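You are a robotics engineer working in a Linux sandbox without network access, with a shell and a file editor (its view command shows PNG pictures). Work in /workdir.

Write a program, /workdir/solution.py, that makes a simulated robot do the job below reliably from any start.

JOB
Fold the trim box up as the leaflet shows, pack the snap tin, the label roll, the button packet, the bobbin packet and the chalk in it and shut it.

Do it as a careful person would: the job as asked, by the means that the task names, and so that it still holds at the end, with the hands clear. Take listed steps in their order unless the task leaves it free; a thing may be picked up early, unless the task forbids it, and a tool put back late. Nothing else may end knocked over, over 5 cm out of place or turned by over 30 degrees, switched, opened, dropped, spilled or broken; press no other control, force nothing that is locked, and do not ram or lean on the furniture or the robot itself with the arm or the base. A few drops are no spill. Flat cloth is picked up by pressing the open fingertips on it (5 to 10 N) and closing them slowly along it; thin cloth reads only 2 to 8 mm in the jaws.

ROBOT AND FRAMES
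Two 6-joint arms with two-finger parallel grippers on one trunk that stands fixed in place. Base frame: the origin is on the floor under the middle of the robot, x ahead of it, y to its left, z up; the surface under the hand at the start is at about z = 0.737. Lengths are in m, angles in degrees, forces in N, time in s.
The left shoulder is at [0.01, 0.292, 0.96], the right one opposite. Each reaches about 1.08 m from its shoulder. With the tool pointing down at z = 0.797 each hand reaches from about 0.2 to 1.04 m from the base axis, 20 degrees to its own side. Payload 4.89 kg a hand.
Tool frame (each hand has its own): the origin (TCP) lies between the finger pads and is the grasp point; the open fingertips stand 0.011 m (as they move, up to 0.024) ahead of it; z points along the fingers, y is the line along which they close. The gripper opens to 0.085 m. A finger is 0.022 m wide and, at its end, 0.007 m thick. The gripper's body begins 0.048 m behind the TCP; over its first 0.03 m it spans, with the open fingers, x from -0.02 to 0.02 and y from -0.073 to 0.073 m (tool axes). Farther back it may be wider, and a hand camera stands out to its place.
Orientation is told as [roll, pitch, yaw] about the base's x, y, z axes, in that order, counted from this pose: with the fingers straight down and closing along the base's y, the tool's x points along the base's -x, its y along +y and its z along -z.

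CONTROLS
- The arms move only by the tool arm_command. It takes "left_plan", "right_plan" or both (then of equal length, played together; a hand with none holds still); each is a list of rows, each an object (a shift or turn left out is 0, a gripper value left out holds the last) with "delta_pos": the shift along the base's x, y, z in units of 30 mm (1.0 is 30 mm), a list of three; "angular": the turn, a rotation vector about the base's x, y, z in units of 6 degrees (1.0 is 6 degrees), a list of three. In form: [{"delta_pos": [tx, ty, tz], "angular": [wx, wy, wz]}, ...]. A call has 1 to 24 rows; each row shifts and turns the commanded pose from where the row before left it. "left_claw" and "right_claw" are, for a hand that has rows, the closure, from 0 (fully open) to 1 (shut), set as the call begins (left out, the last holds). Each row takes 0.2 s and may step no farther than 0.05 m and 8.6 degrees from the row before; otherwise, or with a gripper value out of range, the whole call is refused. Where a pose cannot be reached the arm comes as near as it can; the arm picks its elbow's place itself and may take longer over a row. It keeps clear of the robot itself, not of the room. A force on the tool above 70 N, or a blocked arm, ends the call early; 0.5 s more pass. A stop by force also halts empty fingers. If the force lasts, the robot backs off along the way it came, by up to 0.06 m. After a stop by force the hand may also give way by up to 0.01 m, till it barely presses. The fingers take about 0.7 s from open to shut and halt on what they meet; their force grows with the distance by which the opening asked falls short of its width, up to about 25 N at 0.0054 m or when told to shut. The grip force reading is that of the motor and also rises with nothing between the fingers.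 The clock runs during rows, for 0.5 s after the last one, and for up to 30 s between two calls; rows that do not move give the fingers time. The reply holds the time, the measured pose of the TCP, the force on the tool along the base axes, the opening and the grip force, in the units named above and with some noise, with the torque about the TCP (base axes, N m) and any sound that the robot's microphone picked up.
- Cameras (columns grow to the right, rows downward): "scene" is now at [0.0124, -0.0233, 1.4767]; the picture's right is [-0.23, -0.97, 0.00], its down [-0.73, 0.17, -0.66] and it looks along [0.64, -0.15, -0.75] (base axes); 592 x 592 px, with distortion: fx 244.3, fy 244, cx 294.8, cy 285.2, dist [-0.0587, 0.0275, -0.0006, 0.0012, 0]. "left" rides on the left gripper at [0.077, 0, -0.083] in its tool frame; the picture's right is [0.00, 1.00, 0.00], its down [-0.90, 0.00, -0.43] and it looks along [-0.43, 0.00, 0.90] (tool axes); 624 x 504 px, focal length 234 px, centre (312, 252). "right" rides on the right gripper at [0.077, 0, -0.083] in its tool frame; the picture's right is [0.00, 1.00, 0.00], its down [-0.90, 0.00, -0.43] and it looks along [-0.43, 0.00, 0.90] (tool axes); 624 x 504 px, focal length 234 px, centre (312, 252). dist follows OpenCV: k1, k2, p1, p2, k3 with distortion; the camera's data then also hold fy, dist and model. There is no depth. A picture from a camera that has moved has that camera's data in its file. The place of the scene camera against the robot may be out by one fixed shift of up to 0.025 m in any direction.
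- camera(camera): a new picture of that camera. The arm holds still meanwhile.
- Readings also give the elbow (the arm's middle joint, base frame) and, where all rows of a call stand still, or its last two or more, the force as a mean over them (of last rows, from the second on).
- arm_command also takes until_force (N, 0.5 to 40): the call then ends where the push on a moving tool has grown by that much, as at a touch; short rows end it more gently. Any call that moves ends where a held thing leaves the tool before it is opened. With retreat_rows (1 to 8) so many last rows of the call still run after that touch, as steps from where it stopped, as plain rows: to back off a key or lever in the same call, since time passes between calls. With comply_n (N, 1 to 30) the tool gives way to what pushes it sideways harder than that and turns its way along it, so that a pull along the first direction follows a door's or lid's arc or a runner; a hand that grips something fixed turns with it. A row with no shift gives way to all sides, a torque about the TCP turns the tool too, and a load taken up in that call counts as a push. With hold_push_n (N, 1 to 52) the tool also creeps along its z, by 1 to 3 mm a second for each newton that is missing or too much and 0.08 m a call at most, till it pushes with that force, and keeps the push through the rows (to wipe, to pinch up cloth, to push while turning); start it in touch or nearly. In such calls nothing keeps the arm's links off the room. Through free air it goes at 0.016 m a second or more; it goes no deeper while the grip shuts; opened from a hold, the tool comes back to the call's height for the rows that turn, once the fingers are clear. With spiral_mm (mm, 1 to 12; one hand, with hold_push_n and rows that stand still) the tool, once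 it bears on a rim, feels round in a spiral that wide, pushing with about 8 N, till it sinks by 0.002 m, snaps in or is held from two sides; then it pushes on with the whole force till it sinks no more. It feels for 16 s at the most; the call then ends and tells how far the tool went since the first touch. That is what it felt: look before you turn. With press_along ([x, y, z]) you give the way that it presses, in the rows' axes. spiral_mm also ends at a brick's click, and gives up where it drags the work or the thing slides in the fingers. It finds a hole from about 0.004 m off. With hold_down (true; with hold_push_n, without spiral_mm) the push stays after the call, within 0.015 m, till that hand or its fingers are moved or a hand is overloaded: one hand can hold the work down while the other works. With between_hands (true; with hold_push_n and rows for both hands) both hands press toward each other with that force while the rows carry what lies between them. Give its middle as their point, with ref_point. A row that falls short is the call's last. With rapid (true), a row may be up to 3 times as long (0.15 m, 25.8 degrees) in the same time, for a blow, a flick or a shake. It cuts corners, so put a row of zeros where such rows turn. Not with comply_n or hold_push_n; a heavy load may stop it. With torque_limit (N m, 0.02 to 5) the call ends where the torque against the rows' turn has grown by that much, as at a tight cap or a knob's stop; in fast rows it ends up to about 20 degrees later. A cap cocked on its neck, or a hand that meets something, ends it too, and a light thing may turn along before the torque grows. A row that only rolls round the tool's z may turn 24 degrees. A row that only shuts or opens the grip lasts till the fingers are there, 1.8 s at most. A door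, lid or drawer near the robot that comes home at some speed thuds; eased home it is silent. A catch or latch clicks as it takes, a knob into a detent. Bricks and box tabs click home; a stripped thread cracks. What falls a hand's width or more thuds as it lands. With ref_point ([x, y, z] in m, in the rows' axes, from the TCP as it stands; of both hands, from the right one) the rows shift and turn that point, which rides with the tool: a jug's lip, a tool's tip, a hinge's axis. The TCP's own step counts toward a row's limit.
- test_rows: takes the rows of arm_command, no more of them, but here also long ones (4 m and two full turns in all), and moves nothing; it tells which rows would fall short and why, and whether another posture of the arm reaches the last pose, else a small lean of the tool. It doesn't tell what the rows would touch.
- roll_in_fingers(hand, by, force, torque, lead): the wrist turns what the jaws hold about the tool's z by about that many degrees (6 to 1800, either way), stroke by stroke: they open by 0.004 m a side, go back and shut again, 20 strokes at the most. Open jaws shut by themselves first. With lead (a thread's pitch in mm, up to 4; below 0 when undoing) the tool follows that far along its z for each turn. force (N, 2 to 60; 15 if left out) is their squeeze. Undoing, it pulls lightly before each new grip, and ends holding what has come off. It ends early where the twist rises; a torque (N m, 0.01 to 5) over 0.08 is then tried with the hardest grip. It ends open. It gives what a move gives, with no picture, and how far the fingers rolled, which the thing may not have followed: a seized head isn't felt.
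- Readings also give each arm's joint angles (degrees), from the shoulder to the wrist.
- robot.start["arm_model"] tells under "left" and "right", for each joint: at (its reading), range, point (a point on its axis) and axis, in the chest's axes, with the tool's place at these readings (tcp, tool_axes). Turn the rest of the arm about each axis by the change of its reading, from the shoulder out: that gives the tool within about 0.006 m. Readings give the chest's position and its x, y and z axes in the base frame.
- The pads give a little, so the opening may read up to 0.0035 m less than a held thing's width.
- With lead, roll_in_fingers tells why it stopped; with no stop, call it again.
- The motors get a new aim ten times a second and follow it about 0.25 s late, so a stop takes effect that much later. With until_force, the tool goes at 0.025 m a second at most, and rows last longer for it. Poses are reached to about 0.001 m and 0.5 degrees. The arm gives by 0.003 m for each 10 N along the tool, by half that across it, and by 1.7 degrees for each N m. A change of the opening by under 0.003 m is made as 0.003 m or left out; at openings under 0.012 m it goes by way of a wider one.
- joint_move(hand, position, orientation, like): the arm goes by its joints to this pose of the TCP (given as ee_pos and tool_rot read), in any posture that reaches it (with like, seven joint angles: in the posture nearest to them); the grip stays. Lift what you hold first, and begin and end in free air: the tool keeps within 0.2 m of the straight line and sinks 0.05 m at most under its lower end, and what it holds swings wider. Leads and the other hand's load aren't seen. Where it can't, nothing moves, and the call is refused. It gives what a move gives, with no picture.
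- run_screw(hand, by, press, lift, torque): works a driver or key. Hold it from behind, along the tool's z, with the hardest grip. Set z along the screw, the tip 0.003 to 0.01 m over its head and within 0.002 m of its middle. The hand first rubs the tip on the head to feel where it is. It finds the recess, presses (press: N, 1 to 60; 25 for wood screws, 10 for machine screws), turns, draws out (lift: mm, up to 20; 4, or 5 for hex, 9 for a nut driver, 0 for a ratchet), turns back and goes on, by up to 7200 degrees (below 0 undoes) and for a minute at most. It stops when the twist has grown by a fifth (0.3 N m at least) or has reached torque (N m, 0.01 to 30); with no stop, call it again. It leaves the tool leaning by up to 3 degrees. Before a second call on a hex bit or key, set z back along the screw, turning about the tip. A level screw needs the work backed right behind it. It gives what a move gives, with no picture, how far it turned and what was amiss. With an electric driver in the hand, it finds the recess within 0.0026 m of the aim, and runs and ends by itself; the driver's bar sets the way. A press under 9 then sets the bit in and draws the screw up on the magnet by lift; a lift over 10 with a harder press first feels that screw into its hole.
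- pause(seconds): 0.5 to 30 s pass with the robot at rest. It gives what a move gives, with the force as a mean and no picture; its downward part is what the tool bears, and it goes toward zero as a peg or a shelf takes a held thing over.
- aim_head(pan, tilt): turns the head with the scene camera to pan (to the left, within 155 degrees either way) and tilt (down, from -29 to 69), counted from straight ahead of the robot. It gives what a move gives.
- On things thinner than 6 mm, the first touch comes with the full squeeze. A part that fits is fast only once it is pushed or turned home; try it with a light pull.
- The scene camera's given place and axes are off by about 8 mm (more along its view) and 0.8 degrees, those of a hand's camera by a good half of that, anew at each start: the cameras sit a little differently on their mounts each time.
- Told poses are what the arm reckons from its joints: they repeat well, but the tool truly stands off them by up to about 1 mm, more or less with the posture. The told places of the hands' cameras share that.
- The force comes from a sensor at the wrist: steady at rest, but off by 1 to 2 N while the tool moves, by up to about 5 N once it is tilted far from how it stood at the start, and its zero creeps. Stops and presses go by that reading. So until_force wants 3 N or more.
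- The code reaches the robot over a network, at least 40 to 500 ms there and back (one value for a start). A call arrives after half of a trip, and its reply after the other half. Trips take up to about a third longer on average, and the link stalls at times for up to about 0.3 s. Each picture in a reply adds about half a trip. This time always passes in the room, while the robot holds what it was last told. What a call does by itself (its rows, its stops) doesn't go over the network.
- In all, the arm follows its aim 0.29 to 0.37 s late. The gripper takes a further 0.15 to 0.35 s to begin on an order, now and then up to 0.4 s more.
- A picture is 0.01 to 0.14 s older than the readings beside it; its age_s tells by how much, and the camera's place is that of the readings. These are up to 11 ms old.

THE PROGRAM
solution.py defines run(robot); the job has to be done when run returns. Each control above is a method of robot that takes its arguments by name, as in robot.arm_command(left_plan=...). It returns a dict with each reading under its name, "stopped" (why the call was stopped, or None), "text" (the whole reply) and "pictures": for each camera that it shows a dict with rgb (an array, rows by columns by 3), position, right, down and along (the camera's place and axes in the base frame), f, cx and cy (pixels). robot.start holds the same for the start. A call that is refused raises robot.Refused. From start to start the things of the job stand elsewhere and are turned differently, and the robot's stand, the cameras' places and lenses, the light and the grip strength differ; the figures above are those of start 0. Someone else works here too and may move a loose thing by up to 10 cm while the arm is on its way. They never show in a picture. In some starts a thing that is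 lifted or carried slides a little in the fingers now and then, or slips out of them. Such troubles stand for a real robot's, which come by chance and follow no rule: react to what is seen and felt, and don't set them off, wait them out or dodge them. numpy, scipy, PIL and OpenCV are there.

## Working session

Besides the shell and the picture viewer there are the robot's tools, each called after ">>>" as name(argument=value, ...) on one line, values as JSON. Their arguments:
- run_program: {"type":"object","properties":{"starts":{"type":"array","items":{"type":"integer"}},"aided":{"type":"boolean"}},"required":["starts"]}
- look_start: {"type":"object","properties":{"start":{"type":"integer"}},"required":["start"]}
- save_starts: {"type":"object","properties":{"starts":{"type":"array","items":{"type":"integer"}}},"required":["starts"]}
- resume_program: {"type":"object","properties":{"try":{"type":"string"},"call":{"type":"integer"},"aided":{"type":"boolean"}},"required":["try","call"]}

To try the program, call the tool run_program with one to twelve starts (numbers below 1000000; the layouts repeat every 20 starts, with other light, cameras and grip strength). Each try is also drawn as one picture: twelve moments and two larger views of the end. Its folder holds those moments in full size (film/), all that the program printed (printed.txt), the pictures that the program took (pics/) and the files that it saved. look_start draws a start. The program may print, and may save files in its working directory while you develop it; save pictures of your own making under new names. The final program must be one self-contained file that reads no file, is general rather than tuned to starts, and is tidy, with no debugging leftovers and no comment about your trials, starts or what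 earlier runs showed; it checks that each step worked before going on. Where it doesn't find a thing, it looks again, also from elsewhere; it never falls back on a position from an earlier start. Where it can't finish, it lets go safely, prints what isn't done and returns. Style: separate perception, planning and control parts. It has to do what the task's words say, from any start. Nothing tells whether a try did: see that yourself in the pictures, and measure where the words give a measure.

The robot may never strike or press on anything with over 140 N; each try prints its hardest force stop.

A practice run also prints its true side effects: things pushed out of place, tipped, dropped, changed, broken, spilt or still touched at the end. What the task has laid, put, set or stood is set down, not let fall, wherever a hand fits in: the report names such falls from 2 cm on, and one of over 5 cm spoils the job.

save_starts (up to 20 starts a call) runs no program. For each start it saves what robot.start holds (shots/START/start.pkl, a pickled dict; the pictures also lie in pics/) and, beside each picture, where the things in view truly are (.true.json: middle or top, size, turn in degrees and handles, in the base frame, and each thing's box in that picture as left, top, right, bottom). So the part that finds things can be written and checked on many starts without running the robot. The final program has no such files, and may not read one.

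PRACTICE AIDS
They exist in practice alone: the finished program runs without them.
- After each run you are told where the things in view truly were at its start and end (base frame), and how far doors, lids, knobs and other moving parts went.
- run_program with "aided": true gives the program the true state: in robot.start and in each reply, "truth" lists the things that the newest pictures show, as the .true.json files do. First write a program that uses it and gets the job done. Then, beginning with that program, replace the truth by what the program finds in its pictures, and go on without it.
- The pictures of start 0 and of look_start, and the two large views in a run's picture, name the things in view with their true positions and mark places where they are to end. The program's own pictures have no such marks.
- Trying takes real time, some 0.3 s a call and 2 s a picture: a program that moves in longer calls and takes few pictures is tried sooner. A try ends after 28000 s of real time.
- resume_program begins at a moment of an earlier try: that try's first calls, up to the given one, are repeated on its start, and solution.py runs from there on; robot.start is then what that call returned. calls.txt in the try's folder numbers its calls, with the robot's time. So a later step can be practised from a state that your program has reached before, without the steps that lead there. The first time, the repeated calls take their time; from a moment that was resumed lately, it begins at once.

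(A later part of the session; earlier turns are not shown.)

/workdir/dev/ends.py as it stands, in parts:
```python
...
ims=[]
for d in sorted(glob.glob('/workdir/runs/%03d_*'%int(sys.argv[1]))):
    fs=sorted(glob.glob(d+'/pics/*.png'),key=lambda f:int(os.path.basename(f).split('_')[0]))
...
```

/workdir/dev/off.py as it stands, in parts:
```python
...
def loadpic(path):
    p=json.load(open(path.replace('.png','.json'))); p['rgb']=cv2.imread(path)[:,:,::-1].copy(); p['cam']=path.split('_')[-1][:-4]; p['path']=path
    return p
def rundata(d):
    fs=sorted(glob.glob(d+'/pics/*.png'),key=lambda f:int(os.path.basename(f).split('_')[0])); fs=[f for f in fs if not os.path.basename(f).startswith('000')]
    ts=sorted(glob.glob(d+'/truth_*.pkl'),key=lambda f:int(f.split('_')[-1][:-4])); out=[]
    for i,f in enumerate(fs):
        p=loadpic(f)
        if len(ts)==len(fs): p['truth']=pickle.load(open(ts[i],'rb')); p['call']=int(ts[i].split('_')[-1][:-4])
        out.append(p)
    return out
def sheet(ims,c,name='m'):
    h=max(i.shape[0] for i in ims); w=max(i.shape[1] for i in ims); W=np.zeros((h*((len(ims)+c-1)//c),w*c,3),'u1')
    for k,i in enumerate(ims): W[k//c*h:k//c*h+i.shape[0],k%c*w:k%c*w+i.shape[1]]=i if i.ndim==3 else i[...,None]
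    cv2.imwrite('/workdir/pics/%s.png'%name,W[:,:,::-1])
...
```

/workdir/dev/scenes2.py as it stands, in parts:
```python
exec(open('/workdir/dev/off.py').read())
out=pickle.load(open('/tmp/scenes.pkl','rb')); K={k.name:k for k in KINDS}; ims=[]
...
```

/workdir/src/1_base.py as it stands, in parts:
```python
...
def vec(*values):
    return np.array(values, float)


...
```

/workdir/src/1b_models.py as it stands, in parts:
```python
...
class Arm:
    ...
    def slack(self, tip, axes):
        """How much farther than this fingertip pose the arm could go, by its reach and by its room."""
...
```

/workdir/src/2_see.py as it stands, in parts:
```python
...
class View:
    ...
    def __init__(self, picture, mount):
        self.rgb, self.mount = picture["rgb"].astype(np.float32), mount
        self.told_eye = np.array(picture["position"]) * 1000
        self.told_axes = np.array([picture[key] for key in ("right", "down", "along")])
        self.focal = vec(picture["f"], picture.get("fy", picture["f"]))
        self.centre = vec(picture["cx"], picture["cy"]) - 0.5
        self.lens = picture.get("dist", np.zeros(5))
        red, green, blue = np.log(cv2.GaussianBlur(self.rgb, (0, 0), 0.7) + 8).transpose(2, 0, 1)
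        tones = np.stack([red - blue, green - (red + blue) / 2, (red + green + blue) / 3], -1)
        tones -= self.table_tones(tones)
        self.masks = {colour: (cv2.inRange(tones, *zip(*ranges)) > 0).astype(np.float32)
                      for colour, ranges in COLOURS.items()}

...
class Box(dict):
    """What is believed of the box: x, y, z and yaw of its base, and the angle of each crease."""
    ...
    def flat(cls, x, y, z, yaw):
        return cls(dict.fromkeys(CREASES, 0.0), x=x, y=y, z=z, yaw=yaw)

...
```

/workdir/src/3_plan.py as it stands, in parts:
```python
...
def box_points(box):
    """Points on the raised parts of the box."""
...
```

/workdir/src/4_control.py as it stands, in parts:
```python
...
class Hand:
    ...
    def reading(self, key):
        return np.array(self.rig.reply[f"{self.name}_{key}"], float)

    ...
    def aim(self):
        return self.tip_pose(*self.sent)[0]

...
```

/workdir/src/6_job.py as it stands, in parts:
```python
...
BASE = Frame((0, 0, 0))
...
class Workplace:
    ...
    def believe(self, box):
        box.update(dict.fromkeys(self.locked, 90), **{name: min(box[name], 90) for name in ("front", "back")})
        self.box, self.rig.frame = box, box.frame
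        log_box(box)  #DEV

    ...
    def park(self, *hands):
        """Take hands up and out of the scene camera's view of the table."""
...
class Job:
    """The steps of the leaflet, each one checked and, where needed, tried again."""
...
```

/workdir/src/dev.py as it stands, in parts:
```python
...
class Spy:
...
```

View /workdir/pics/ends76.png

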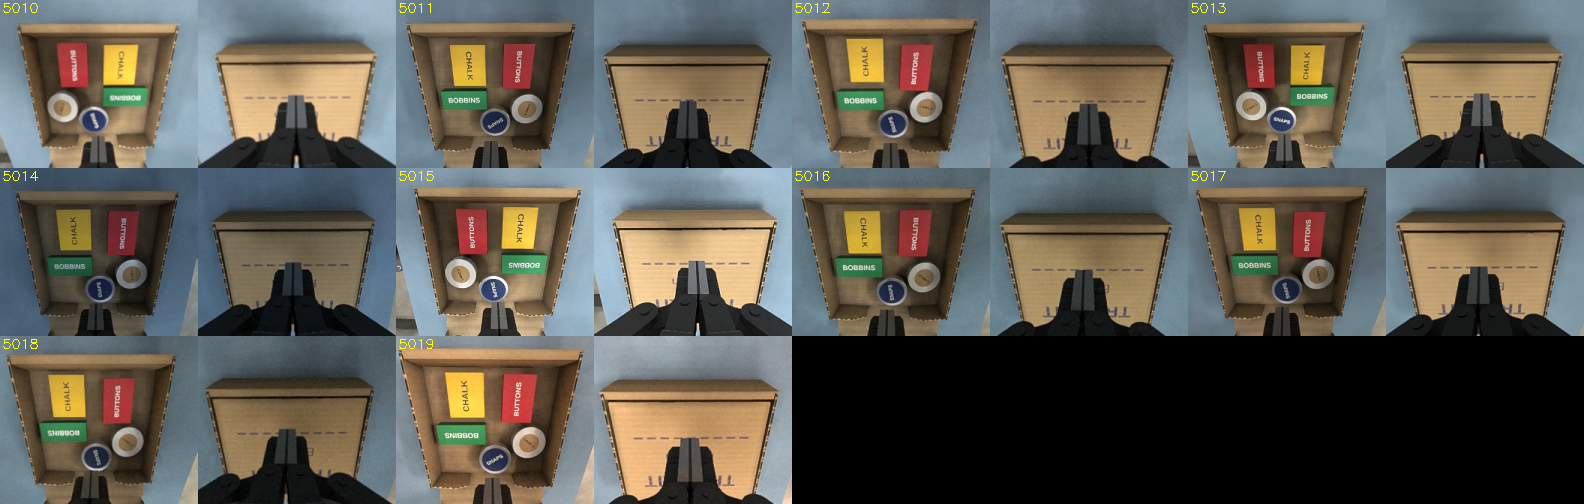

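```bash
cd /workdir && cat > /tmp/sl.py <<'E'
exec(open('/workdir/dev/off.py').read())
ims=[]
for d,lo,hi in (('076_start5017',415,490),):
    fs=sorted(glob.glob('/workdir/runs/'+d+'/pics/*.png'),key=lambda f:int(os.path.basename(f).split('_')[0]))
    for f in fs:
        n=int(os.path.basename(f).split('_')[0])
        if lo<n<hi and 'scene' not in f:
            p=loadpic(f); a=cv2.resize(p['rgb'],(312,252),interpolation=cv2.INTER_AREA)
            print(os.path.basename(f),np.round(p['position'],3),np.round(p['right'],2),np.round(p['along'],2))
            cv2.putText(a,'%s %s'%(d[-4:],os.path.basename(f)),(2,12),0,.45,(255,255,0),1); ims.append(a)
sheet(ims,5)
E
python3 /tmp/sl.py; sed -n 385,440p runs/076_start5017/calls.txt | tr '\n' ';'; cat src/3_plan.py
```

```text
417_right.png [ 0.6 -0.1  1. ] [ 1.  -0.1  0. ] [-0.  -0.4 -0.9]
422_left.png [0.8 0.  0.9] [-0.  1.  0.] [ 0.4  0.  -0.9]
430_left.png [0.8 0.  1. ] [0.1 1.  0. ] [ 0.4 -0.  -0.9]
433_right.png [ 0.3 -0.4  1.2] [-0.  1.  0.] [ 0.4  0.  -0.9]
436_right.png [ 0.3 -0.4  1.2] [-0.  1.  0.] [ 0.4  0.  -0.9]
439_right.png [ 0.3 -0.4  1.2] [-0.  1.  0.] [ 0.4  0.  -0.9]
442_right.png [ 0.3 -0.4  1.2] [-0.  1.  0.] [ 0.4  0.  -0.9]
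447_right.png [ 0.8 -0.1  1. ] [-0.8  0.6 -0. ] [ 0.3  0.3 -0.9]
450_right.png [ 0.9 -0.1  1. ] [-1.   0.1  0. ] [ 0.   0.4 -0.9]
460_right.png [ 0.6 -0.1  1. ] [0.1 1.  0. ] [ 0.4 -0.  -0.9]
465_left.png [0.6 0.3 0.9] [-0.6  0.8  0. ] [ 0.4  0.2 -0.9]
473_left.png [0.5 0.3 1. ] [-0.1  1.  -0. ] [ 0.4  0.  -0.9]
476_left.png [0.5 0.3 0.9] [-0.3  1.  -0. ] [ 0.4  0.1 -0.9]
486_left.png [ 0.7 -0.2  1. ] [-1.   0.1  0. ] [ 0.   0.4 -0.9]
385 716.0 s arm_command;386 717.3 s pause;387 717.6 s camera;388 718.8 s arm_command;389 720.1 s pause;390 720.3 s camera;391 721.5 s arm_command;392 722.8 s pause;393 723.0 s camera;394 727.7 s arm_command;395 729.0 s pause;396 733.5 s arm_command;397 734.8 s pause;398 735.0 s camera;399 737.2 s arm_command;400 738.5 s pause;401 738.7 s camera;402 740.5 s arm_command;403 742.5 s arm_command;404 744.8 s arm_command;405 748.8 s arm_command;406 752.6 s arm_command;407 754.2 s arm_command;408 755.9 s arm_command;409 757.2 s pause;410 757.4 s camera;411 761.4 s arm_command;412 762.7 s pause;413 766.8 s arm_command;414 768.1 s pause;415 768.3 s camera;416 771.0 s arm_command;417 773.0 s arm_command;418 775.2 s arm_command;419 778.1 s arm_command;420 779.5 s arm_command;421 780.9 s pause;422 781.1 s camera;423 782.6 s arm_command;424 783.9 s pause;425 784.2 s camera;426 786.0 s arm_command;427 788.0 s arm_command;428 790.2 s arm_command;429 796.0 s arm_command;430 799.9 s arm_command;431 803.5 s arm_command;432 805.1 s arm_command;433 806.9 s arm_command;434 808.2 s pause;435 808.4 s camera;436 813.2 s arm_command;437 814.5 s pause;438 814.6 s camera;439 818.2 s arm_command;440 819.5 s pause;# ======================================================================================= planning

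FROM_FRONT, FROM_LID = 90, -90     # spins that put the hand's camera on that side of the box
GRIP_HEIGHT = 5.0                  # of the fingertips above a thing's underside
BLANK_MIDDLE, BLANK_HALF = vec(0, 74), vec(139.5, 263)

# Each thing's x, y and spin in the box; packed in this order, the fingers have room at every place.
SLOTS = dict(zip(KINDS, [(-5, 50, 71), (-55, 22, 8), (-36, -39, 90), (45, 7, 0), (32, -42, 90)]))

# The poses of the job that are hardest to reach for the hand at the front and the hand at the lid.
FAR_POSES = (
    [(vec(104, -30, 0), tool(FROM_FRONT)), (vec(127, -120, 13), tool(0, 30)), (vec(45, 50, 120), tool())],
    [(vec(127, 245, 20), tool(FROM_LID)), (vec(127, 120, 13), tool(0, -30)), (vec(45, -45, 120), tool()),
     (vec(0, 150, 215), tool(0, 37))],
)


class Grasp(namedtuple("Grasp", "hand tip axes width")):
    """A fingertip pose in the base frame at which a hand holds a thing across the given width."""

    def hover(self):
        return self.tip - 105 * self.axes[:, 2], self.axes

    def slack(self):
        return min(self.hand.arm.slack(self.tip + lift * Z, self.axes) for lift in (0, 105))


def rectangle_gap(points, middle, half):
    beyond = abs(points[..., :2] - middle) - half
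    return norm(np.maximum(beyond, 0)) + np.minimum(beyond.max(-1), 0)


def blank_gap(box, points):
    """How far points lie outside the rectangle round the flat blank."""
    return rectangle_gap(box.frame.from_base(points), BLANK_MIDDLE, BLANK_HALF)


def gripper_gap(points, tip, axes, opening):
    """The least distance from the points to the gripper; negative where one lies inside it."""
    x, y, z = ((points - tip) @ axes).T
    half = opening / 2
    ahead = np.interp(-z, (45, 55, 85, 100, 145, 165), (FINGER, 20, 39, 98, 98, 45))
    behind = np.interp(-z, (45, 55, 85, 95, 155, 165), (FINGER, 20, 39, 58, 58, 45))
    aside = np.interp(-z, (0, 6, 45, 80, 105, 125), (half + 7, half + 12, half + 30, 76, 76, 45))
    return np.max([x - ahead, -x - behind, abs(y) - aside, z], axis=0).min(initial=99)


def load_gap(points, tip, axes, kind):
    """The least distance from the points to a thing held by its width."""
    local = (points - tip) @ axes
    half = vec(kind.length, kind.width) / 2
    beside = norm(local[:, :2]) - half[0] if kind.round else rectangle_gap(local, 0, half)
    return np.maximum(beside, tip[2] - GRIP_HEIGHT - points[:, 2]).min(initial=99)


def box_points(box):
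    """Points on the raised parts of the box."""
    panels, points, _ = OUTLINE
    lid = vec(*[(x, HALF_LENGTH + WALL + y, 0) for x in range(-75, 76, 25) for y in range(10, 160, 15)])
    points = np.vstack([points, lid]) + CARD / 2 * Z
    points = box.place(np.r_[panels, np.full(len(lid), list(PANELS).index("lid"))], points)
    return points[points[:, 2] > box["z"] + 12]


def work_room(box, arms, table):
    """The arms' spare reach, and the blank's distance from the table's edge and from clutter."""
    frame = box.frame
    reach = min(arm.slack(*frame.pose_to_base(*pose)) for arm, poses in zip(arms, FAR_POSES) for pose in poses)
    outline = frame.to_base(vec(*[(x, y, 0) for x in (-140, 140) for y in range(-140, 300, 60)]))
    return vec(reach, table.edge_gap(outline).min(), table.clutter_gap(outline).min())


def workable(box, arms, table):
    return (work_room(box, arms, table) > (18, 12, 52)).all() and abs(wrap(box["yaw"], 180)) < 14


def free_of_work(points, box, goal):
    """By how much things lying at the points stay clear of the box's way and of the folding."""
    gap = blank_gap(goal, points) - 68
    for part in np.linspace(0, 0.8, 5):
        between = Box(box, **{key: box[key] + part * (goal[key] - box[key]) for key in ("x", "y", "yaw")})
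        gap = np.minimum(gap, blank_gap(between, points) - 42)
    return gap


def choose_work_pose(box, things, arms, table):
    """Where the box should lie for folding: within reach, with room, and with little to shift."""
    square = box["yaw"] - wrap(box["yaw"], 180)
    places = vec(*[thing.place for thing in things]).reshape(-1, 3)

    def cost(goal):
        lack = np.maximum((60, 55, 95) - work_room(goal, arms, table), 0)
        return ((lack ** 2).sum() / 12 + 12 * (free_of_work(places, box, goal) < 0).sum()
                + 2 * abs(goal["yaw"] - square) + 0.1 * norm(goal.frame.origin - box.frame.origin))

    return min((Box(box, x=x, y=y, yaw=square + yaw) for x in range(560, 790, 12)
                for y in range(-100, 101, 25) for yaw in (-8, -4, 0, 4, 8)), key=cost)


def grasps_of(thing, hands, leans):
    """All reachable grasps of a thing, leaning about the closing line by each of `leans`."""
    kind = thing.kind
    for spin in range(-120, 121, 15) if kind.round else wrap(thing.yaw + np.arange(0, 360, 90)):
        width = kind.width if abs(wrap(spin - thing.yaw, 180)) < 45 else kind.length
        for hand in hands:
            for lean in leans:
                grasp = Grasp(hand, thing.place + (GRIP_HEIGHT + 5 * abs(sind(lean))) * Z,
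                              tool(spin) @ turn(lean * Y), width)
                if abs(spin) < 126 and grasp.slack() > 8:
                    yield grasp


def choose_grasp(grasps, obstacles):
    """The grasp with enough room and the least lean and stretch, and the room that it has."""
    def rated(grasp):
        gap = gripper_gap(obstacles, grasp.tip, grasp.axes, min(grasp.width + 20, OPEN))
        lean = np.degrees(np.arccos(min(-grasp.axes[2, 2], 1)))
        return (4 * min(gap, 15) + min(grasp.slack(), 200) / 10 - lean - grasp.width / 3
                - abs(spin_of(grasp.axes)) / 20), grasp, gap

    return max(map(rated, grasps), key=lambda option: option[0], default=(0, None, -np.inf))[1:]


def choose_spot(grasp, others, box, goal, table):
    """The grasp shifted to the nearest roomy place on the table that is out of the way."""
    spots = np.insert(GRID[::3, ::3].reshape(-1, 2), 2, grasp.tip[2], axis=1)
    room = np.min([free_of_work(spots, box, goal) - 15, table.edge_gap(spots) - 100,
                   table.clutter_gap(spots) - 110, 850 - norm((spots - grasp.hand.arm.points[0])[:, :2]),
                   *[norm(spots - other.place) - 110 for other in others]], axis=0)
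    spots = spots[np.argsort(norm(spots - grasp.tip) - 12 * np.minimum(room, 0))]
    options = (grasp._replace(tip=spot) for spot in spots if grasp.hand.arm.slack(spot, tool()) > 30)
    return next((option for option in options if option.slack() > 8), None)


def choose_slot(kind, grasp, box, packed):
    """The grasp shifted to the thing's place in the box, or to other room there if that is taken."""
    frame, (x, y, spin) = box.frame, SLOTS[kind]
    obstacles = np.vstack([box_points(box), *[thing.surface() for thing in packed]])

    def rated(place, angle):
        tip, axes = frame.pose_to_base(place, tool(angle))
        slot = grasp._replace(tip=tip, axes=axes)
        if abs(spin_of(axes)) > 125 or slot.slack() < 5:
            return -np.inf, slot
        gap = min(gripper_gap(obstacles, tip, axes, kind.width) + 1, load_gap(obstacles, tip, axes, kind), 5)
        return (gap - min(norm(place[:2] - (x, y)) / 3 + abs(wrap(angle - spin, 180)) / 10, 4)
                - abs(spin_of(axes) - spin_of(grasp.axes)) / 500), slot

    def best(places, z, angles):
        return max((rated(vec(*place, z), angle) for place in places for angle in angles),
                   key=lambda option: option[0])

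    floor = CARD + GRIP_HEIGHT
    anywhere = [(u, v) for u in range(-60, 61, 8) for v in range(-54, 59, 8)]
    nearby = [(x + u, y + v) for u in range(-4, 5, 2) for v in range(-4, 5, 2)]
    for option in ((nearby, floor, (spin, spin + 180)), (anywhere, floor, range(-90, 91, 45)),
                   (anywhere, floor + 24, (-90, 0, 90))):
        rating, slot = best(*option)
        if rating > -4:
            return slot
    return None


def choose_route(arm, start, goal, obstacles, frame, table, load=None):
    """Waypoints from one fingertip pose to above another, as low as is safe and over the table."""
    (x0, y0, _), (x1, y1, _) = frame.from_base(start[0]), frame.from_base(goal[0])
    detours = [[], [(min(x0, x1, 100), y0), (min(x0, x1, 100), y1)]]
    if load:
        detours += [[(x0, y), (lane, y), (lane, y1)] for lane in (-160, 205) for y in (y0, max(y0, 360))]
    routes = []
    for lift in (38, 70, 130, 200, 270) if load else (90, 170, 270):
        level = frame.origin[2] + lift
        first, last = ((vec(*tip[:2], max(tip[2], level)), axes) for tip, axes in (start, goal))
        for detour in detours:
            middle = [(frame.to_base(vec(*via, lift)), start[1]) for via in detour]
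            if len(detour) == 3:
                middle[1:] = [frame.pose_to_base(vec(*via, lift), tool()) for via in detour[1:]]
            way = unwound([first, *middle, last])
            length = norm(np.diff([tip for tip, _ in way], axis=0)).sum()
            routes.append((lift + length / 10 + (200 if min(table.edge_gap(vec(
                *[tip for tip, _ in way]))) < 5 and load else 0), way))

    def gap(way):
        opening = load.width if load else OPEN
        return min(min(gripper_gap(obstacles, *pose, opening), arm.slack(*pose) + 7,
                       load_gap(obstacles, *pose, load) if load else 99) for pose in poses_along(way))

    ways = [way for _, way in sorted(routes, key=lambda route: route[0])]
    return next((way for way in ways if gap(way) > 7), None) or max(ways, key=gap)


def unwound(way):
    """The way with halts added so that the wrist spins through its middle, not past its stop."""
    result = way[:1]
    for (tip, axes), (next_tip, next_axes) in zip(way, way[1:]):
        if abs(spin_of(axes) - spin_of(next_axes)) > 150:
            result.append(((tip + next_tip) / 2, tool((spin_of(axes) + spin_of(next_axes)) / 2)))
        result.append((next_tip, next_axes))
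    return result


def poses_along(way):
    for (tip, axes), (next_tip, next_axes) in zip(way, way[1:]):
        rotvec = turn_between(axes, next_axes)
        for part in np.linspace(0, 1, 2 + int(max(norm(next_tip - tip) / 25, norm(rotvec) / 15))):
            yield tip + part * (next_tip - tip), turn(part * rotvec) @ axes
```

View /workdir/pics/m.png

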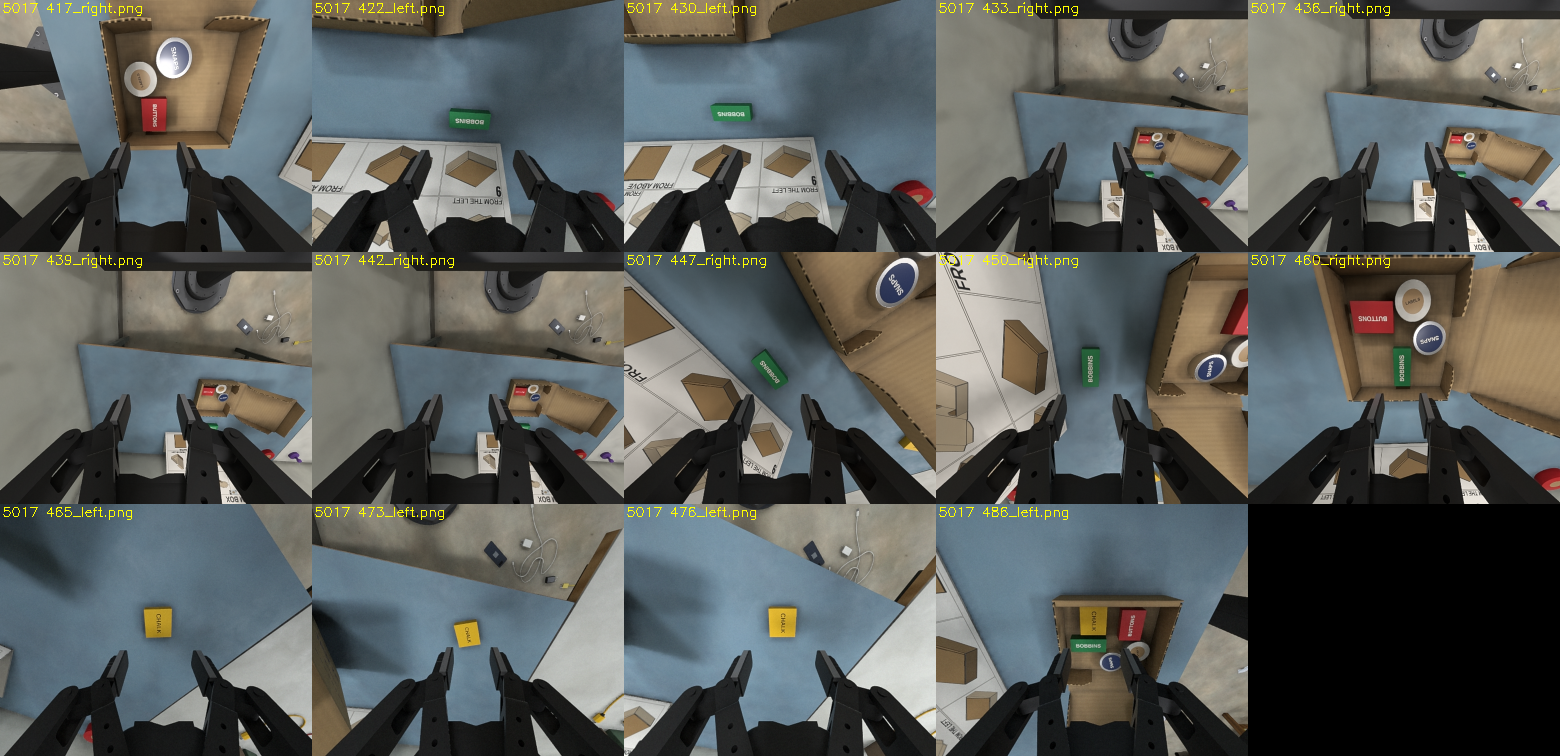

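```bash
cd /workdir && cat src/1b_models.py | sed -n 60,136p; cat dev/off.py; cat src/dev.py; for n in 422 430; do cat runs/076_start5017/pics/${n}_left.json; echo; done; sed -n 372,396p runs/076_start5017/calls.txt | tr '\n' ';'
```

```text
KINDS = [
    Kind("snap tin", 52, 52, 19, True, "navy", "white"),
    Kind("label roll", 50, 50, 20, True, "white", "white"),
    Kind("button packet", 60, 42, 20, False, "red", "red"),
    Kind("bobbin packet", 70, 30, 21, False, "green", "green"),
    Kind("chalk", 55, 48, 17, False, "yellow", "yellow"),
]
TIN_PRINT = 0.8        # the share of the tin's diameter that is printed navy


class Thing(namedtuple("Thing", "kind place yaw")):
    """A thing to pack; `place` is the middle of its underside in the base frame."""

    def surface(self):
        """Points on its top and around its sides."""
        rim = rim_of(self.kind)[0] @ turn(self.yaw * Z).T
        top = self.kind.height * Z
        return self.place + np.vstack([rim + top / 3, rim + top, rim / 2 + top])


def rim_of(kind):
    """Points round the foot of a thing that lies along x, and their outward normals."""
    if kind.round:
        angles = np.arange(0, 360, 9)
        normals = np.stack([cosd(angles), sind(angles), 0 * angles], 1)
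        return normals * kind.width / 2, normals
    normals = np.repeat([X, Y, -X, -Y], 10, axis=0)
    along = np.cross(Z, normals) * np.tile(np.linspace(-0.95, 0.95, 10), 4)[:, None]
    return (normals + along) * (kind.length / 2, kind.width / 2, 0), normals


def finger_reach(opening):
    """How far the fingertips stand ahead of the TCP."""
    return np.sqrt(57.5 ** 2 - (opening / 2 - 5.5) ** 2) - 33.0


class Arm:
    """An arm's kinematics: how far it can reach and how it gives under load."""

    def __init__(self, model, chest):
        self.joints = [index for index, axis in enumerate(model["axis"]) if np.any(axis)]
        self.angles = np.array(model["at"])[self.joints]
        self.points = (np.array(model["point"])[self.joints] + chest) * 1000
        self.axes = np.array(model["axis"])[self.joints]
        self.tcp = (np.array(model["tcp"]) + chest) * 1000
        self.along = np.array(model["tool_axes"][2])
        across = self.axes[1]
        links = np.diff(self.points, axis=0)
        self.span = norm(np.cross(links[1:3], across)).sum()
        self.offset = (self.points[5] - self.points[0]) @ across
        self.wrist, self.hand = norm(np.cross(links[4], self.along)), (self.tcp - self.points[4]) @ self.along
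        self.room = lambda point: np.inf

    def slack(self, tip, axes):
        """How much farther than this fingertip pose the arm could go, by its reach and by its room."""
        centre = tip - axes[:, 2] * (self.hand + finger_reach(OPEN / 2)) - self.points[0]
        pan = np.arctan2(centre[1], centre[0]) - np.arcsin(np.clip(self.offset / norm(centre[:2]), -1, 1))
        ahead = vec(np.cos(pan), np.sin(pan), 0)
        link = vec(-axes[2, 2], axes[:, 2] @ ahead)
        stretch = vec(centre @ ahead, centre[2]) - self.wrist * link / norm(link)
        return min(self.span - norm(stretch), self.room(self.points[0] + stretch[0] * ahead) - FOREARM)

    def compliance(self, angles):
        """The fingertips' shift for each newton, as a matrix in the base frame."""
        rotation, shift, points, axes = np.eye(3), np.zeros(3), [], []
        for angle, point, axis in zip(angles[self.joints] - self.angles, self.points, self.axes):
            points.append(rotation @ point + shift)
            axes.append(rotation @ axis)
            rotation = rotation @ turn(angle * axis)
            shift = points[-1] - rotation @ point
        along = rotation @ self.along
        levers = np.cross(axes, rotation @ self.tcp + shift + finger_reach(0) * along - points) / 1000
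        return (0.284 * levers[:3].T @ levers[:3] + 0.857 * levers[3:].T @ levers[3:]
                + 0.194 * np.eye(3) + 0.114 * np.outer(along, along))


import os,glob,json,pickle,sys
_c=os.getcwd(); os.chdir('/tmp')
for f in sorted(glob.glob('/workdir/src/[0-9]*.py'))+['/workdir/src/dev.py']: exec(compile(open(f).read(),f,'exec'))
os.chdir(_c)
def log(*a): print(*a)
def loadpic(path):
    p=json.load(open(path.replace('.png','.json'))); p['rgb']=cv2.imread(path)[:,:,::-1].copy(); p['cam']=path.split('_')[-1][:-4]; p['path']=path
    return p
def rundata(d):
    fs=sorted(glob.glob(d+'/pics/*.png'),key=lambda f:int(os.path.basename(f).split('_')[0])); fs=[f for f in fs if not os.path.basename(f).startswith('000')]
    ts=sorted(glob.glob(d+'/truth_*.pkl'),key=lambda f:int(f.split('_')[-1][:-4])); out=[]
    for i,f in enumerate(fs):
        p=loadpic(f)
        if len(ts)==len(fs): p['truth']=pickle.load(open(ts[i],'rb')); p['call']=int(ts[i].split('_')[-1][:-4])
        out.append(p)
    return out
def sheet(ims,c,name='m'):
    h=max(i.shape[0] for i in ims); w=max(i.shape[1] for i in ims); W=np.zeros((h*((len(ims)+c-1)//c),w*c,3),'u1')
    for k,i in enumerate(ims): W[k//c*h:k//c*h+i.shape[0],k%c*w:k%c*w+i.shape[1]]=i if i.ndim==3 else i[...,None]
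    cv2.imwrite('/workdir/pics/%s.png'%name,W[:,:,::-1])
def state(d,n): return pickle.load(open(d+'/state_%d.pkl'%n,'rb'))

# ---------------------------------------------------------------- development aids
import time, pickle
np.set_printoptions(precision=1,suppress=True,linewidth=200)
LOG=open('log.txt','w')
DEV={'n':0,'truth':{},'t':0}
def log(*a): print(DEV['n'],*a,file=LOG,flush=True)
class Spy:
    def __init__(s,r):
        s.r=r; s.start=dict(r.start); s.Refused=r.Refused; s.note(r.start)
        s.start.setdefault('arm_model',MODEL)
    def note(s,o):
        if 'truth' in o: DEV['truth']={t['name']:t for t in o['truth']}
        DEV['t']=o.get('time_s',DEV['t'])
    def __getattr__(s,k):
        def f(**kw):
            DEV['n']+=1; o=getattr(s.r,k)(**kw); s.note(o)
            if k=='camera' and 'truth' in o: pickle.dump(DEV['truth'],open('truth_%03d.pkl'%DEV['n'],'wb'))
            if o.get('heard'): log('   heard',o['heard'])
            return o
        return f
def _fk(a,q):
    R=np.eye(3); t=np.zeros(3); P=[];A=[]
    for an,p,ax in zip(q-a.angles,a.points,a.axes):
        P.append(R@p+t);A.append(R@ax); R=R@turn(an*ax); t=P[-1]-R@p
    return np.array(P)
def _links(a,tcp,R):
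    z=R[:,2]; c=tcp-z*a.hand-a.points[0]
    pan=np.arctan2(c[1],c[0])-np.arcsin(a.offset/norm(c[:2])); u=vec(np.cos(pan),np.sin(pan),0); n=np.cross(Z,u)
    l=np.cross(z,n); l/=norm(l); P5=c+a.points[0]; P4=P5-a.wrist*l; P3=P4-n*np.sign(a.offset)*127
    d=P3-a.points[0]; d=d-n*(d@n); D=min(norm(d),816); e=d/norm(d); x=(D*D+425**2-392**2)/(2*D)
    return P5,P4,P3,a.points[0]+e*x+np.cross(e,n)*np.sqrt(425**2-x*x)
def dev_spheres(h,p,R):
    t=finger_reach(h.opening); y=h.opening/2
    L=[(x,sg*(y+4),t-d,6) for sg in(-1,1) for x in(-6,6) for d in (5,15)]+[(0,sg*a,d,r) for sg in(-1,1) for a,d,r in((y+10,t-30,13),(y+16,t-48,18),(y*.6+32,-45,19),(y*.3+46,-64,19))]
    L+=[(0,0,-d,39) for d in (80,100,120,140,170,200)]+[(0,0,-240,45),(0,0,-265,42),(78,0,-95,21),(55,0,-115,12),(-40,0,-100,21),(-40,0,-115,21)]
    L=np.array(L,float); C=np.c_[p+L[:,:3]@R.T,L[:,3]]; P5,P4,P3,P2=_links(h.arm,p,R)
    for a,b,r,n in ((P3,P4,44,4),(P2,P3,45,8),(P4,P5,42,3)): C=np.r_[C,np.c_[np.linspace(a,b,n),np.full(n,r)]]
    return C
def check_rows(rig,poses):
    N=max(map(len,poses.values())); g=[]; sl=999
    for i in range(N):
        S=[dev_spheres(h,*(poses[h][i] if h in poses else h.measured())) for h in rig.hands]
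        g.append((norm(S[0][:,None,:3]-S[1][None,:,:3])-S[0][:,3:]-S[1][:,3]).min())
        for h in poses: p,R=poses[h][i]; sl=min(sl,h.arm.slack(p+R[:,2]*finger_reach(OPEN/2),R))
    if min(g)<12: log('   NEAR row',np.argmin(g),'of',N,'%.0f'%min(g))
    if sl<8: log('   REACH %.0f'%sl)
def check_reply(rig,ways):
    for h in ways:
        if norm(h.push)<5 and norm(h.tip-h.aim)>7 and not rig.reply['stopped']: log('   DESYNC',h.name,h.tip-h.aim,rig.reply['text'][:200].split('time_s')[0])
    if rig.reply['stopped']: log('   STOP',rig.reply['stopped'][:110],*[h.push for h in ways])
def log_sync(h):
    if norm(h.tip-h.aim)>1.8: log('   sync',h.name,h.tip-h.aim,h.push)
def true_angles(only=None):
    o=''
    for n,t in DEV['truth'].items():
        k=''.join(w[0] for w in n.split()[2:])
        if 'moves' in t and abs(t['now'])>=0.5 and (only is None or k in only.split()): o+=' %s=%.0f'%(k,t['now'])
    return o
def true_pose(T=None):
    T=DEV['truth'] if T is None else T
    if 'trim box' not in T: return None
    b=T['trim box']; c=np.array(b['centre']); yaw=b['yaw']
    piv={'left side':(-91.5,0),'right side':(91.5,0),'front wall':(0,-86.5),'back wall':(0,86.5)}
    flat=lambda n:abs(T.get('trim box '+n,{'now':9})['now'])<2
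    if flat('front wall'): piv['wall top']=(0,-134.5)
    if flat('back wall'):
        piv['lid']=(0,134.5)
        if flat('lid'): piv.update({'lid flap':(0,297.6),'left lid wing':(-87,216.4),'right lid wing':(87,216.4)})
    A=[(0,0)];B=[c[:2]*1000]
    for n,p in piv.items():
        if 'trim box '+n in T: A.append(p);B.append(np.array(T['trim box '+n]['pivot'][:2])*1000)
    A=np.array(A,float);B=np.array(B)
    if len(A)>2:
        a=(A-A.mean(0))@[1,1j];q=(B-B.mean(0))@[1,1j]
        yaw=float(np.clip(yaw+np.degrees(np.angle((q*a.conj()).sum()*np.exp(-1j*np.radians(yaw)))),yaw-.5,yaw+.5))
    c2=(B-A@turn(yaw*Z)[:2,:2].T).mean(0)
    return vec(*c2,(b['foot_top_z'][0]+b['foot_top_z'][1]+c[2])*1000/3-1.5,yaw)
def say(tag,*hs,only=None):
    log(tag,*['%s p%s f%s'%(h.name[0],h.tip,h.push) for h in hs],true_angles(only))
MODEL={'left': {'at': [17.85, 11.66, 0.0, 98.06, 109.7, 90.01, 17.86], 'range': [[-170.0, 170.0], [-95.0, 112.0], [0.0, 0.0], [2.0, 164.0], [-66.0, 273.0], [-170.0, 170.0], [-175.0, 175.0]], 'point': [[0.06, 0.42, 0.0], [0.0177, 0.2886, 0.0], [0.0177, 0.2886, 0.0], [0.1396, 0.387, 0.4162], [0.4908, 0.2739, 0.284], [0.4519, 0.153, 0.284], [0.5471, 0.1224, 0.184]], 'axis': [[0.0, 0.0, -1.0], [0.3066, 0.9518, 0.0], [0.0, 0.0, 0.0], [0.3066, 0.9518, 0.0], [-0.3066, -0.9518, 0.0], [0.9518, -0.3066, -0.0003], [0.0003, -0.0002, 1.0]], 'slides': [False, False, False, False, False, False, False], 'tcp': [0.547, 0.1224, 0.0419], 'tool_axes': [[-1.0, 0.0, 0.0003], [0.0, 1.0, 0.0002], [-0.0003, 0.0002, -1.0]]}, 'right': {'at': [-4.79, -4.46, 0.0, 106.72, 102.26, 89.99, -4.79], 'range': [[-170.0, 170.0], [-95.0, 112.0], [0.0, 0.0], [2.0, 164.0], [-66.0, 273.0], [-170.0, 170.0], [-175.0, 175.0]], 'point': [[0.06, -0.42, 0.0], [0.0715, -0.2825, 0.0], [0.0715, -0.2825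, 0.0], [0.0276, -0.4103, 0.4237], [0.4094, -0.4423, 0.3405], [0.42, -0.3157, 0.3405], [0.5196, -0.3241, 0.2405]], 'axis': [[0.0, 0.0, 1.0], [0.0836, 0.9965, 0.0], [0.0, 0.0, 0.0], [0.0836, 0.9965, 0.0], [-0.0836, -0.9965, 0.0], [-0.9965, 0.0836, -0.0001], [0.0001, 0.0001, -1.0]], 'slides': [False, False, False, False, False, False, False], 'tcp': [0.5196, -0.3241, 0.0984], 'tool_axes': [[-1.0, 0.0001, -0.0001], [0.0001, 1.0, 0.0001], [0.0001, 0.0001, -1.0]]}}
TN={'front':'front wall','top':'wall top','inner':'inner wall','back':'back wall','lid':'lid','flap':'lid flap'}
def true_angle(box,name,T=None):
    T=DEV['truth'] if T is None else T
    if name in TN: n=TN[name]
    else:
        a,b=name.split(' ',1); n=('left' if (a=='near')==(box.frame.side>0) else 'right')+' '+b.replace('wing','lid wing')
    return T.get('trim box '+n,{}).get('now')
def log_box(box):
    p=true_pose(); o=''
    for n in CREASES:
        t=true_angle(box,n); last=DEV.setdefault('ang',{}).get(n,(0,0))
        if abs(box[n]-last[0])>2.5 or (t is not None and abs(t-last[1])>1.5):
            o+=' %s=%.0f/%s'%(''.join(w[0] for w in n.split()) if ' ' in n else n,box[n],'?' if t is None else '%.0f'%t); DEV['ang'][n]=(box[n],last[1] if t is None else t)
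    log('  box %.0f %.0f %.1f'%(box['x'],box['y'],box['yaw']),'' if p is None else 'err%s'%wrap(vec(box['x'],box['y'],box['z'],box['yaw'])-p),o)
def log_things(found,tracking):
    o=[]
    for k,g in found.items():
        T=DEV['truth'].get(k.name)
        o.append('%s:%s'%(k.name[:6],'NONE' if g is None else g.place[:2].round() if T is None else '%.0f,%.0f,%.0f%s'%(*(g.place-1000*np.array(T['centre']))[:2],0 if k.round else wrap(g.yaw-T['yaw'],180),' TILT%d'%T['tilt'] if T['tilt']>2 else '')))
    log('  things',*o)
def dev_save(job,steps):
    p=job.place; job.rig.wait(.5)
    pickle.dump(dict(n=DEV['n'],left=len(steps),box=dict(p.box),mounts=p.mounts,things=[(k.name,t.place,t.yaw) for k,t in p.things.items()],table={k:v.astype('f2') if k[:3]=='to_' else v.astype('f4') for k,v in p.table.__dict__.items()},clicks=job.rig.clicks),open('state_%d.pkl'%(10-len(steps)),'wb'))
STATE=None; UPTO=99
def dev_hook(job): pass
def dev_steps(job,steps):
    steps=steps[:UPTO]
    if STATE is None: return steps
    import base64,zlib
    S=pickle.loads(zlib.decompress(base64.b64decode(STATE))); p=job.place; DEV['n']=S['n']
    p.mounts=S['mounts']; p.believe(Box(S['box'])); K={k.name:k for k in KINDS}; p.things={K[n]:Thing(K[n],a,b) for n,a,b in S['things']}
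    p.table=Table.__new__(Table); p.table.__dict__.update({k:v.astype(float) for k,v in S['table'].items()}); job.rig.clicks=S['clicks']
    if 'right_end' in S['table']:
        for h in job.rig.hands: h.arm.room=p.table.end_gap
    if S['left']<=6: p.locked=["front", "top", "inner", *pair("side"), *pair("front ear")]; p.believe(p.box)
    dev_hook(job)
    return steps[10-S['left']:]
def dev_end(job):
    if not DEV['truth']: return
    job.place.park(*job.rig.hands); job.rig.wait(10); job.place.view('scene'); p=true_pose(); f=Frame(p[:3],p[3]) if p is not None else job.place.box.frame
    log('END t=%.0f cpu=%.0f'%(DEV['t'],time.process_time()),true_angles())
{"position": [0.799, 0.0305, 0.9437], "right": [-0.0037, 1.0, 0.0006], "down": [0.902, 0.0031, 0.4317], "along": [0.4317, 0.0021, -0.9021], "f": 234.2, "cx": 312.0, "cy": 252.0, "age_s": 0.035}
{"position": [0.7994, 0.0339, 0.9617], "right": [0.0709, 0.9975, 0.0009], "down": [0.9006, -0.0644, 0.4299], "along": [0.4288, -0.0296, -0.9028], "f": 234.2, "cx": 312.0, "cy": 252.0, "age_s": 0.024}
372 698.3 s arm_command;373 699.6 s pause;374 699.8 s camera;375 702.4 s arm_command;376 704.5 s arm_command;377 706.8 s arm_command;378 708.4 s arm_command;379 710.4 s arm_command;380 711.8 s pause;381 712.0 s camera;382 713.3 s arm_command;383 714.6 s pause;384 714.8 s camera;385 716.0 s arm_command;386 717.3 s pause;387 717.6 s camera;388 718.8 s arm_command;389 720.1 s pause;390 720.3 s camera;391 721.5 s arm_command;392 722.8 s pause;393 723.0 s camera;394 727.7 s arm_command;395 729.0 s pause;396 733.5 s arm_command;
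```

```bash
cd /workdir && cat dev/build.sh dev/resume.py && cat > dev/t_park.py <<'E'
def run(robot):
    robot=Spy(robot); job=Job(robot); p=job.place; L,R=job.rig.hands
    p.believe(Box(Box.flat(656,-100,738.5,-4),back=45,lid=0,flap=56))
    job.rig.frame=BASE
    print('aim',L.aim,L.reading('joint angles'),'clear',box_points(p.box)[:,2].max()+40)
    for z in range(860,1100,20): print(z,'%.1f'%L.arm.slack(vec(*L.aim[:2],z),L.axes),end='; ')
    for i in range(3):
        try: p.park(L); print('parked'); break
        except Interrupted as e: print(e,job.rig.reply['text'][:420],L.tip,L.reading('joint angles'))
E
dev/build.sh dev/t_park.py
```

```text
#!/bin/bash
cd /workdir
P=$(ls src/[0-9]*.py)
if [ "$1" = final ]; then cat $P | grep -v '#DEV' > solution.py
else cat $P src/dev.py ${1:-src/devrun.py} > solution.py; fi
python3 -m py_compile solution.py && wc -l solution.py
import sys,glob,pickle,zlib,base64
d=glob.glob('/workdir/runs/%03d_start%s'%(int(sys.argv[1]),sys.argv[2]))[0]; b=open(d+'/state_%s.pkl'%sys.argv[3],'rb').read()
open('/tmp/resume.py','w').write('STATE=%r\nUPTO=%s\n'%(base64.b64encode(zlib.compress(b)),sys.argv[4] if len(sys.argv)>4 else 99)+(open(sys.argv[5]).read() if len(sys.argv)>5 else ''))
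print(d,'call',pickle.loads(b)['n'])
import os; os.system('/workdir/dev/build.sh /tmp/resume.py')
2042 solution.py
```

>>> resume_program(try="076_start5017", call=381)

```text
start 5017: the program ran to its end; ended at 716 s after 3 calls; force stops 0; side effects: none; picture: runs/077_start5017/film.png
truly, at the start (base frame, m): trim box middle [0.684, -0.089, 0.74], turned 7.0 degrees; snap tin middle [0.701, -0.351, 0.748], turned -147.0 degrees; trim box inside top [0.683, -0.088, 0.741], turned 7.0 degrees; label roll middle [0.585, 0.411, 0.748], turned 98.0 degrees; button packet middle [0.869, -0.429, 0.748], turned -47.0 degrees; bobbin packet middle [0.874, 0.029, 0.749], turned -93.0 degrees; chalk middle [0.707, 0.317, 0.747], turned 35.0 degrees; trim box left front ear middle [0.582, -0.214, 0.74], turned to -0.0 degrees (shut 90.0, open 0.0); trim box inner wall middle [0.703, -0.253, 0.74], turned to 0.0 degrees (shut 90.0, open 0.0); trim box wall top middle [0.7, -0.227, 0.74], turned to -0.0 degrees (shut 90.0, open 0.0); trim box lid flap middle [0.647, 0.226, 0.74], turned to 0.0 degrees (shut 90.0, open 0.0); trim box front wall middle [0.696, -0.199, 0.74], turned to -0.0 degrees (shut 90.0, open 0.0); trim box left side middle [0.569, -0.103, 0.74], turned to 0.0 degrees (shut 90.0, open 0.0); trim box lid middle [0.659, 0.126, 0.74], turned to 0.0 degrees (shut 90.0, open 0.0); trim box left lid wing middle [0.553, 0.116, 0.74], turned to 0.0 degrees (shut 90.0, open 0.0); trim box right front ear middle [0.811, -0.188, 0.74], turned to -0.0 degrees (shut 90.0, open 0.0)
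truly, at the end (base frame, m): trim box middle [0.656, -0.1, 0.74], turned -4.0 degrees; snap tin middle [0.654, -0.05, 0.751], turned -81.0 degrees; trim box inside top [0.656, -0.098, 0.741], turned -4.0 degrees; label roll middle [0.602, -0.074, 0.751], turned 102.0 degrees; button packet middle [0.618, -0.134, 0.751], turned -94.0 degrees; bobbin packet middle [0.861, -0.065, 0.749], turned -94.0 degrees; trim box right lid wing middle [0.753, 0.071, 0.839], turned to 94.6 degrees (shut 90.0, open 0.0); trim box lid flap middle [0.672, 0.145, 0.896], turned to 55.4 degrees (shut 90.0, open 0.0); trim box right back ear middle [0.726, -0.018, 0.764], turned to 84.9 degrees (shut 90.0, open 0.0); leaflet middle [1.019, -0.121, 0.871], turned -92.0 degrees; trim box lid middle [0.668, 0.086, 0.823], turned to 3.1 degrees (shut 90.0, open 0.0); trim box right side middle [0.748, -0.106, 0.764], turned to 89.3 degrees (shut 90.0, open 0.0); trim box back wall middle [0.663, 0.006, 0.755], turned to 37.8 degrees (shut 90.0, open 0.0); trim box left lid wing middle [0.581, 0.082, 0.839], turned to 92.2 degrees (shut 90.0, open 0.0); trim box left back ear middle [0.597, -0.01, 0.764], turned to 84.9 degrees (shut 90.0, open 0.0); trim box wall top middle [0.651, -0.183, 0.788], turned to 91.3 degrees (shut 90.0, open 0.0)
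truly, parts that move: trim box left front ear turns from 90 (shut) to 0 (open) degrees: -0 at the start, -55.1 to 148.5 on the way, 89.6 at the end; trim box inner wall turns from 90 (shut) to 0 (open) degrees: 0 at the start, -1.1 to 108.6 on the way, 87.8 at the end; trim box wall top turns from 90 (shut) to 0 (open) degrees: -0 at the start, -0.1 to 98.8 on the way, 91.3 at the end; trim box lid flap turns from 90 (shut) to 0 (open) degrees: 0 at the start, 0 to 115.3 on the way, 55.4 at the end; trim box front wall turns from 90 (shut) to 0 (open) degrees: -0 at the start, -0 to 90.6 on the way, 89.4 at the end; trim box left side turns from 90 (shut) to 0 (open) degrees: 0 at the start, 0 to 153.5 on the way, 89.3 at the end; trim box lid turns from 90 (shut) to 0 (open) degrees: 0 at the start, -0.1 to 14.7 on the way, 3.1 at the end; trim box left lid wing turns from 90 (shut) to 0 (open) degrees: 0 at the start, 0 to 154.6 on the way, 92.2 at the end
aim [874.5  28.1 866.8] [17.2 71.4  0.  15.  86.4 90.  13.1] clear 967.946352536318
860 6.2; 880 1.9; 900 -2.8; 920 -8.1; 940 -13.7; 960 -19.8; 980 -26.3; 1000 -33.3; 1020 -40.7; 1040 -48.4; 1060 -56.6; 1080 -65.1; an arm fell short of its aim time_s: 713.3
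left_ee_pos: [0.8729, 0.0293, 0.9229]
left_tool_rot: [0.0, -0.3, -4.1]
left_wrist_force: [0.2, 0.5, 0.7]
left_wrist_torque: [-0.06, 0.04, -0.02]
left_gripper_width: 0.0853
left_gripper_force: 0.1
left_joint angles: [17.1, 74.8, 0.0, 1.6, 76.6, 90.0, 13.1]
left_elbow: [0.4502, 0.2919, 1.072]
left hand out of reach, approached as far as the arm can: row 2 (row 2: joint 3 at its end (1 is at the shoulder); [873.   29.3 912. ] [17.1 74.8  0.   1.6 76.6 90.  13.1]
an arm fell short of its aim time_s: 714.3
left_ee_pos: [0.8711, 0.0295, 0.9316]
left_tool_rot: [-0.1, -0.4, -4.0]
left_wrist_force: [-0.2, 0.4, 0.3]
left_wrist_torque: [-0.05, -0.01, -0.02]
left_gripper_width: 0.0853
left_gripper_force: 0.0
left_joint angles: [17.1, 74.3, 0.0, 1.1, 75.9, 90.0, 13.1]
left_elbow: [0.449, 0.293, 1.075]
left hand out of reach, approached as far as the arm can: row 1 (row 1: joint 3 at its end (1 is at the shoulder) [871.2  29.5 920.7] [17.1 74.3  0.   1.1 75.9 90.  13.1]
an arm fell short of its aim time_s: 715.4
left_ee_pos: [0.8702, 0.0305, 0.9426]
left_tool_rot: [0.0, -0.8, -4.0]
left_wrist_force: [-0.3, 0.4, 0.6]
left_wrist_torque: [-0.05, -0.02, 0.0]
left_gripper_width: 0.0853
left_gripper_force: 0.1
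left_joint angles: [17.1, 72.5, 0.0, 3.3, 76.7, 90.1, 13.1]
left_elbow: [0.4452, 0.2941, 1.087]
left hand out of reach, approached as far as the arm can: row 1 (row 1: joint 3 at its end (1 is at the shoulder); [870.4  30.5 931.7] [17.1 72.5  0.   3.3 76.7 90.1 13.1]
```

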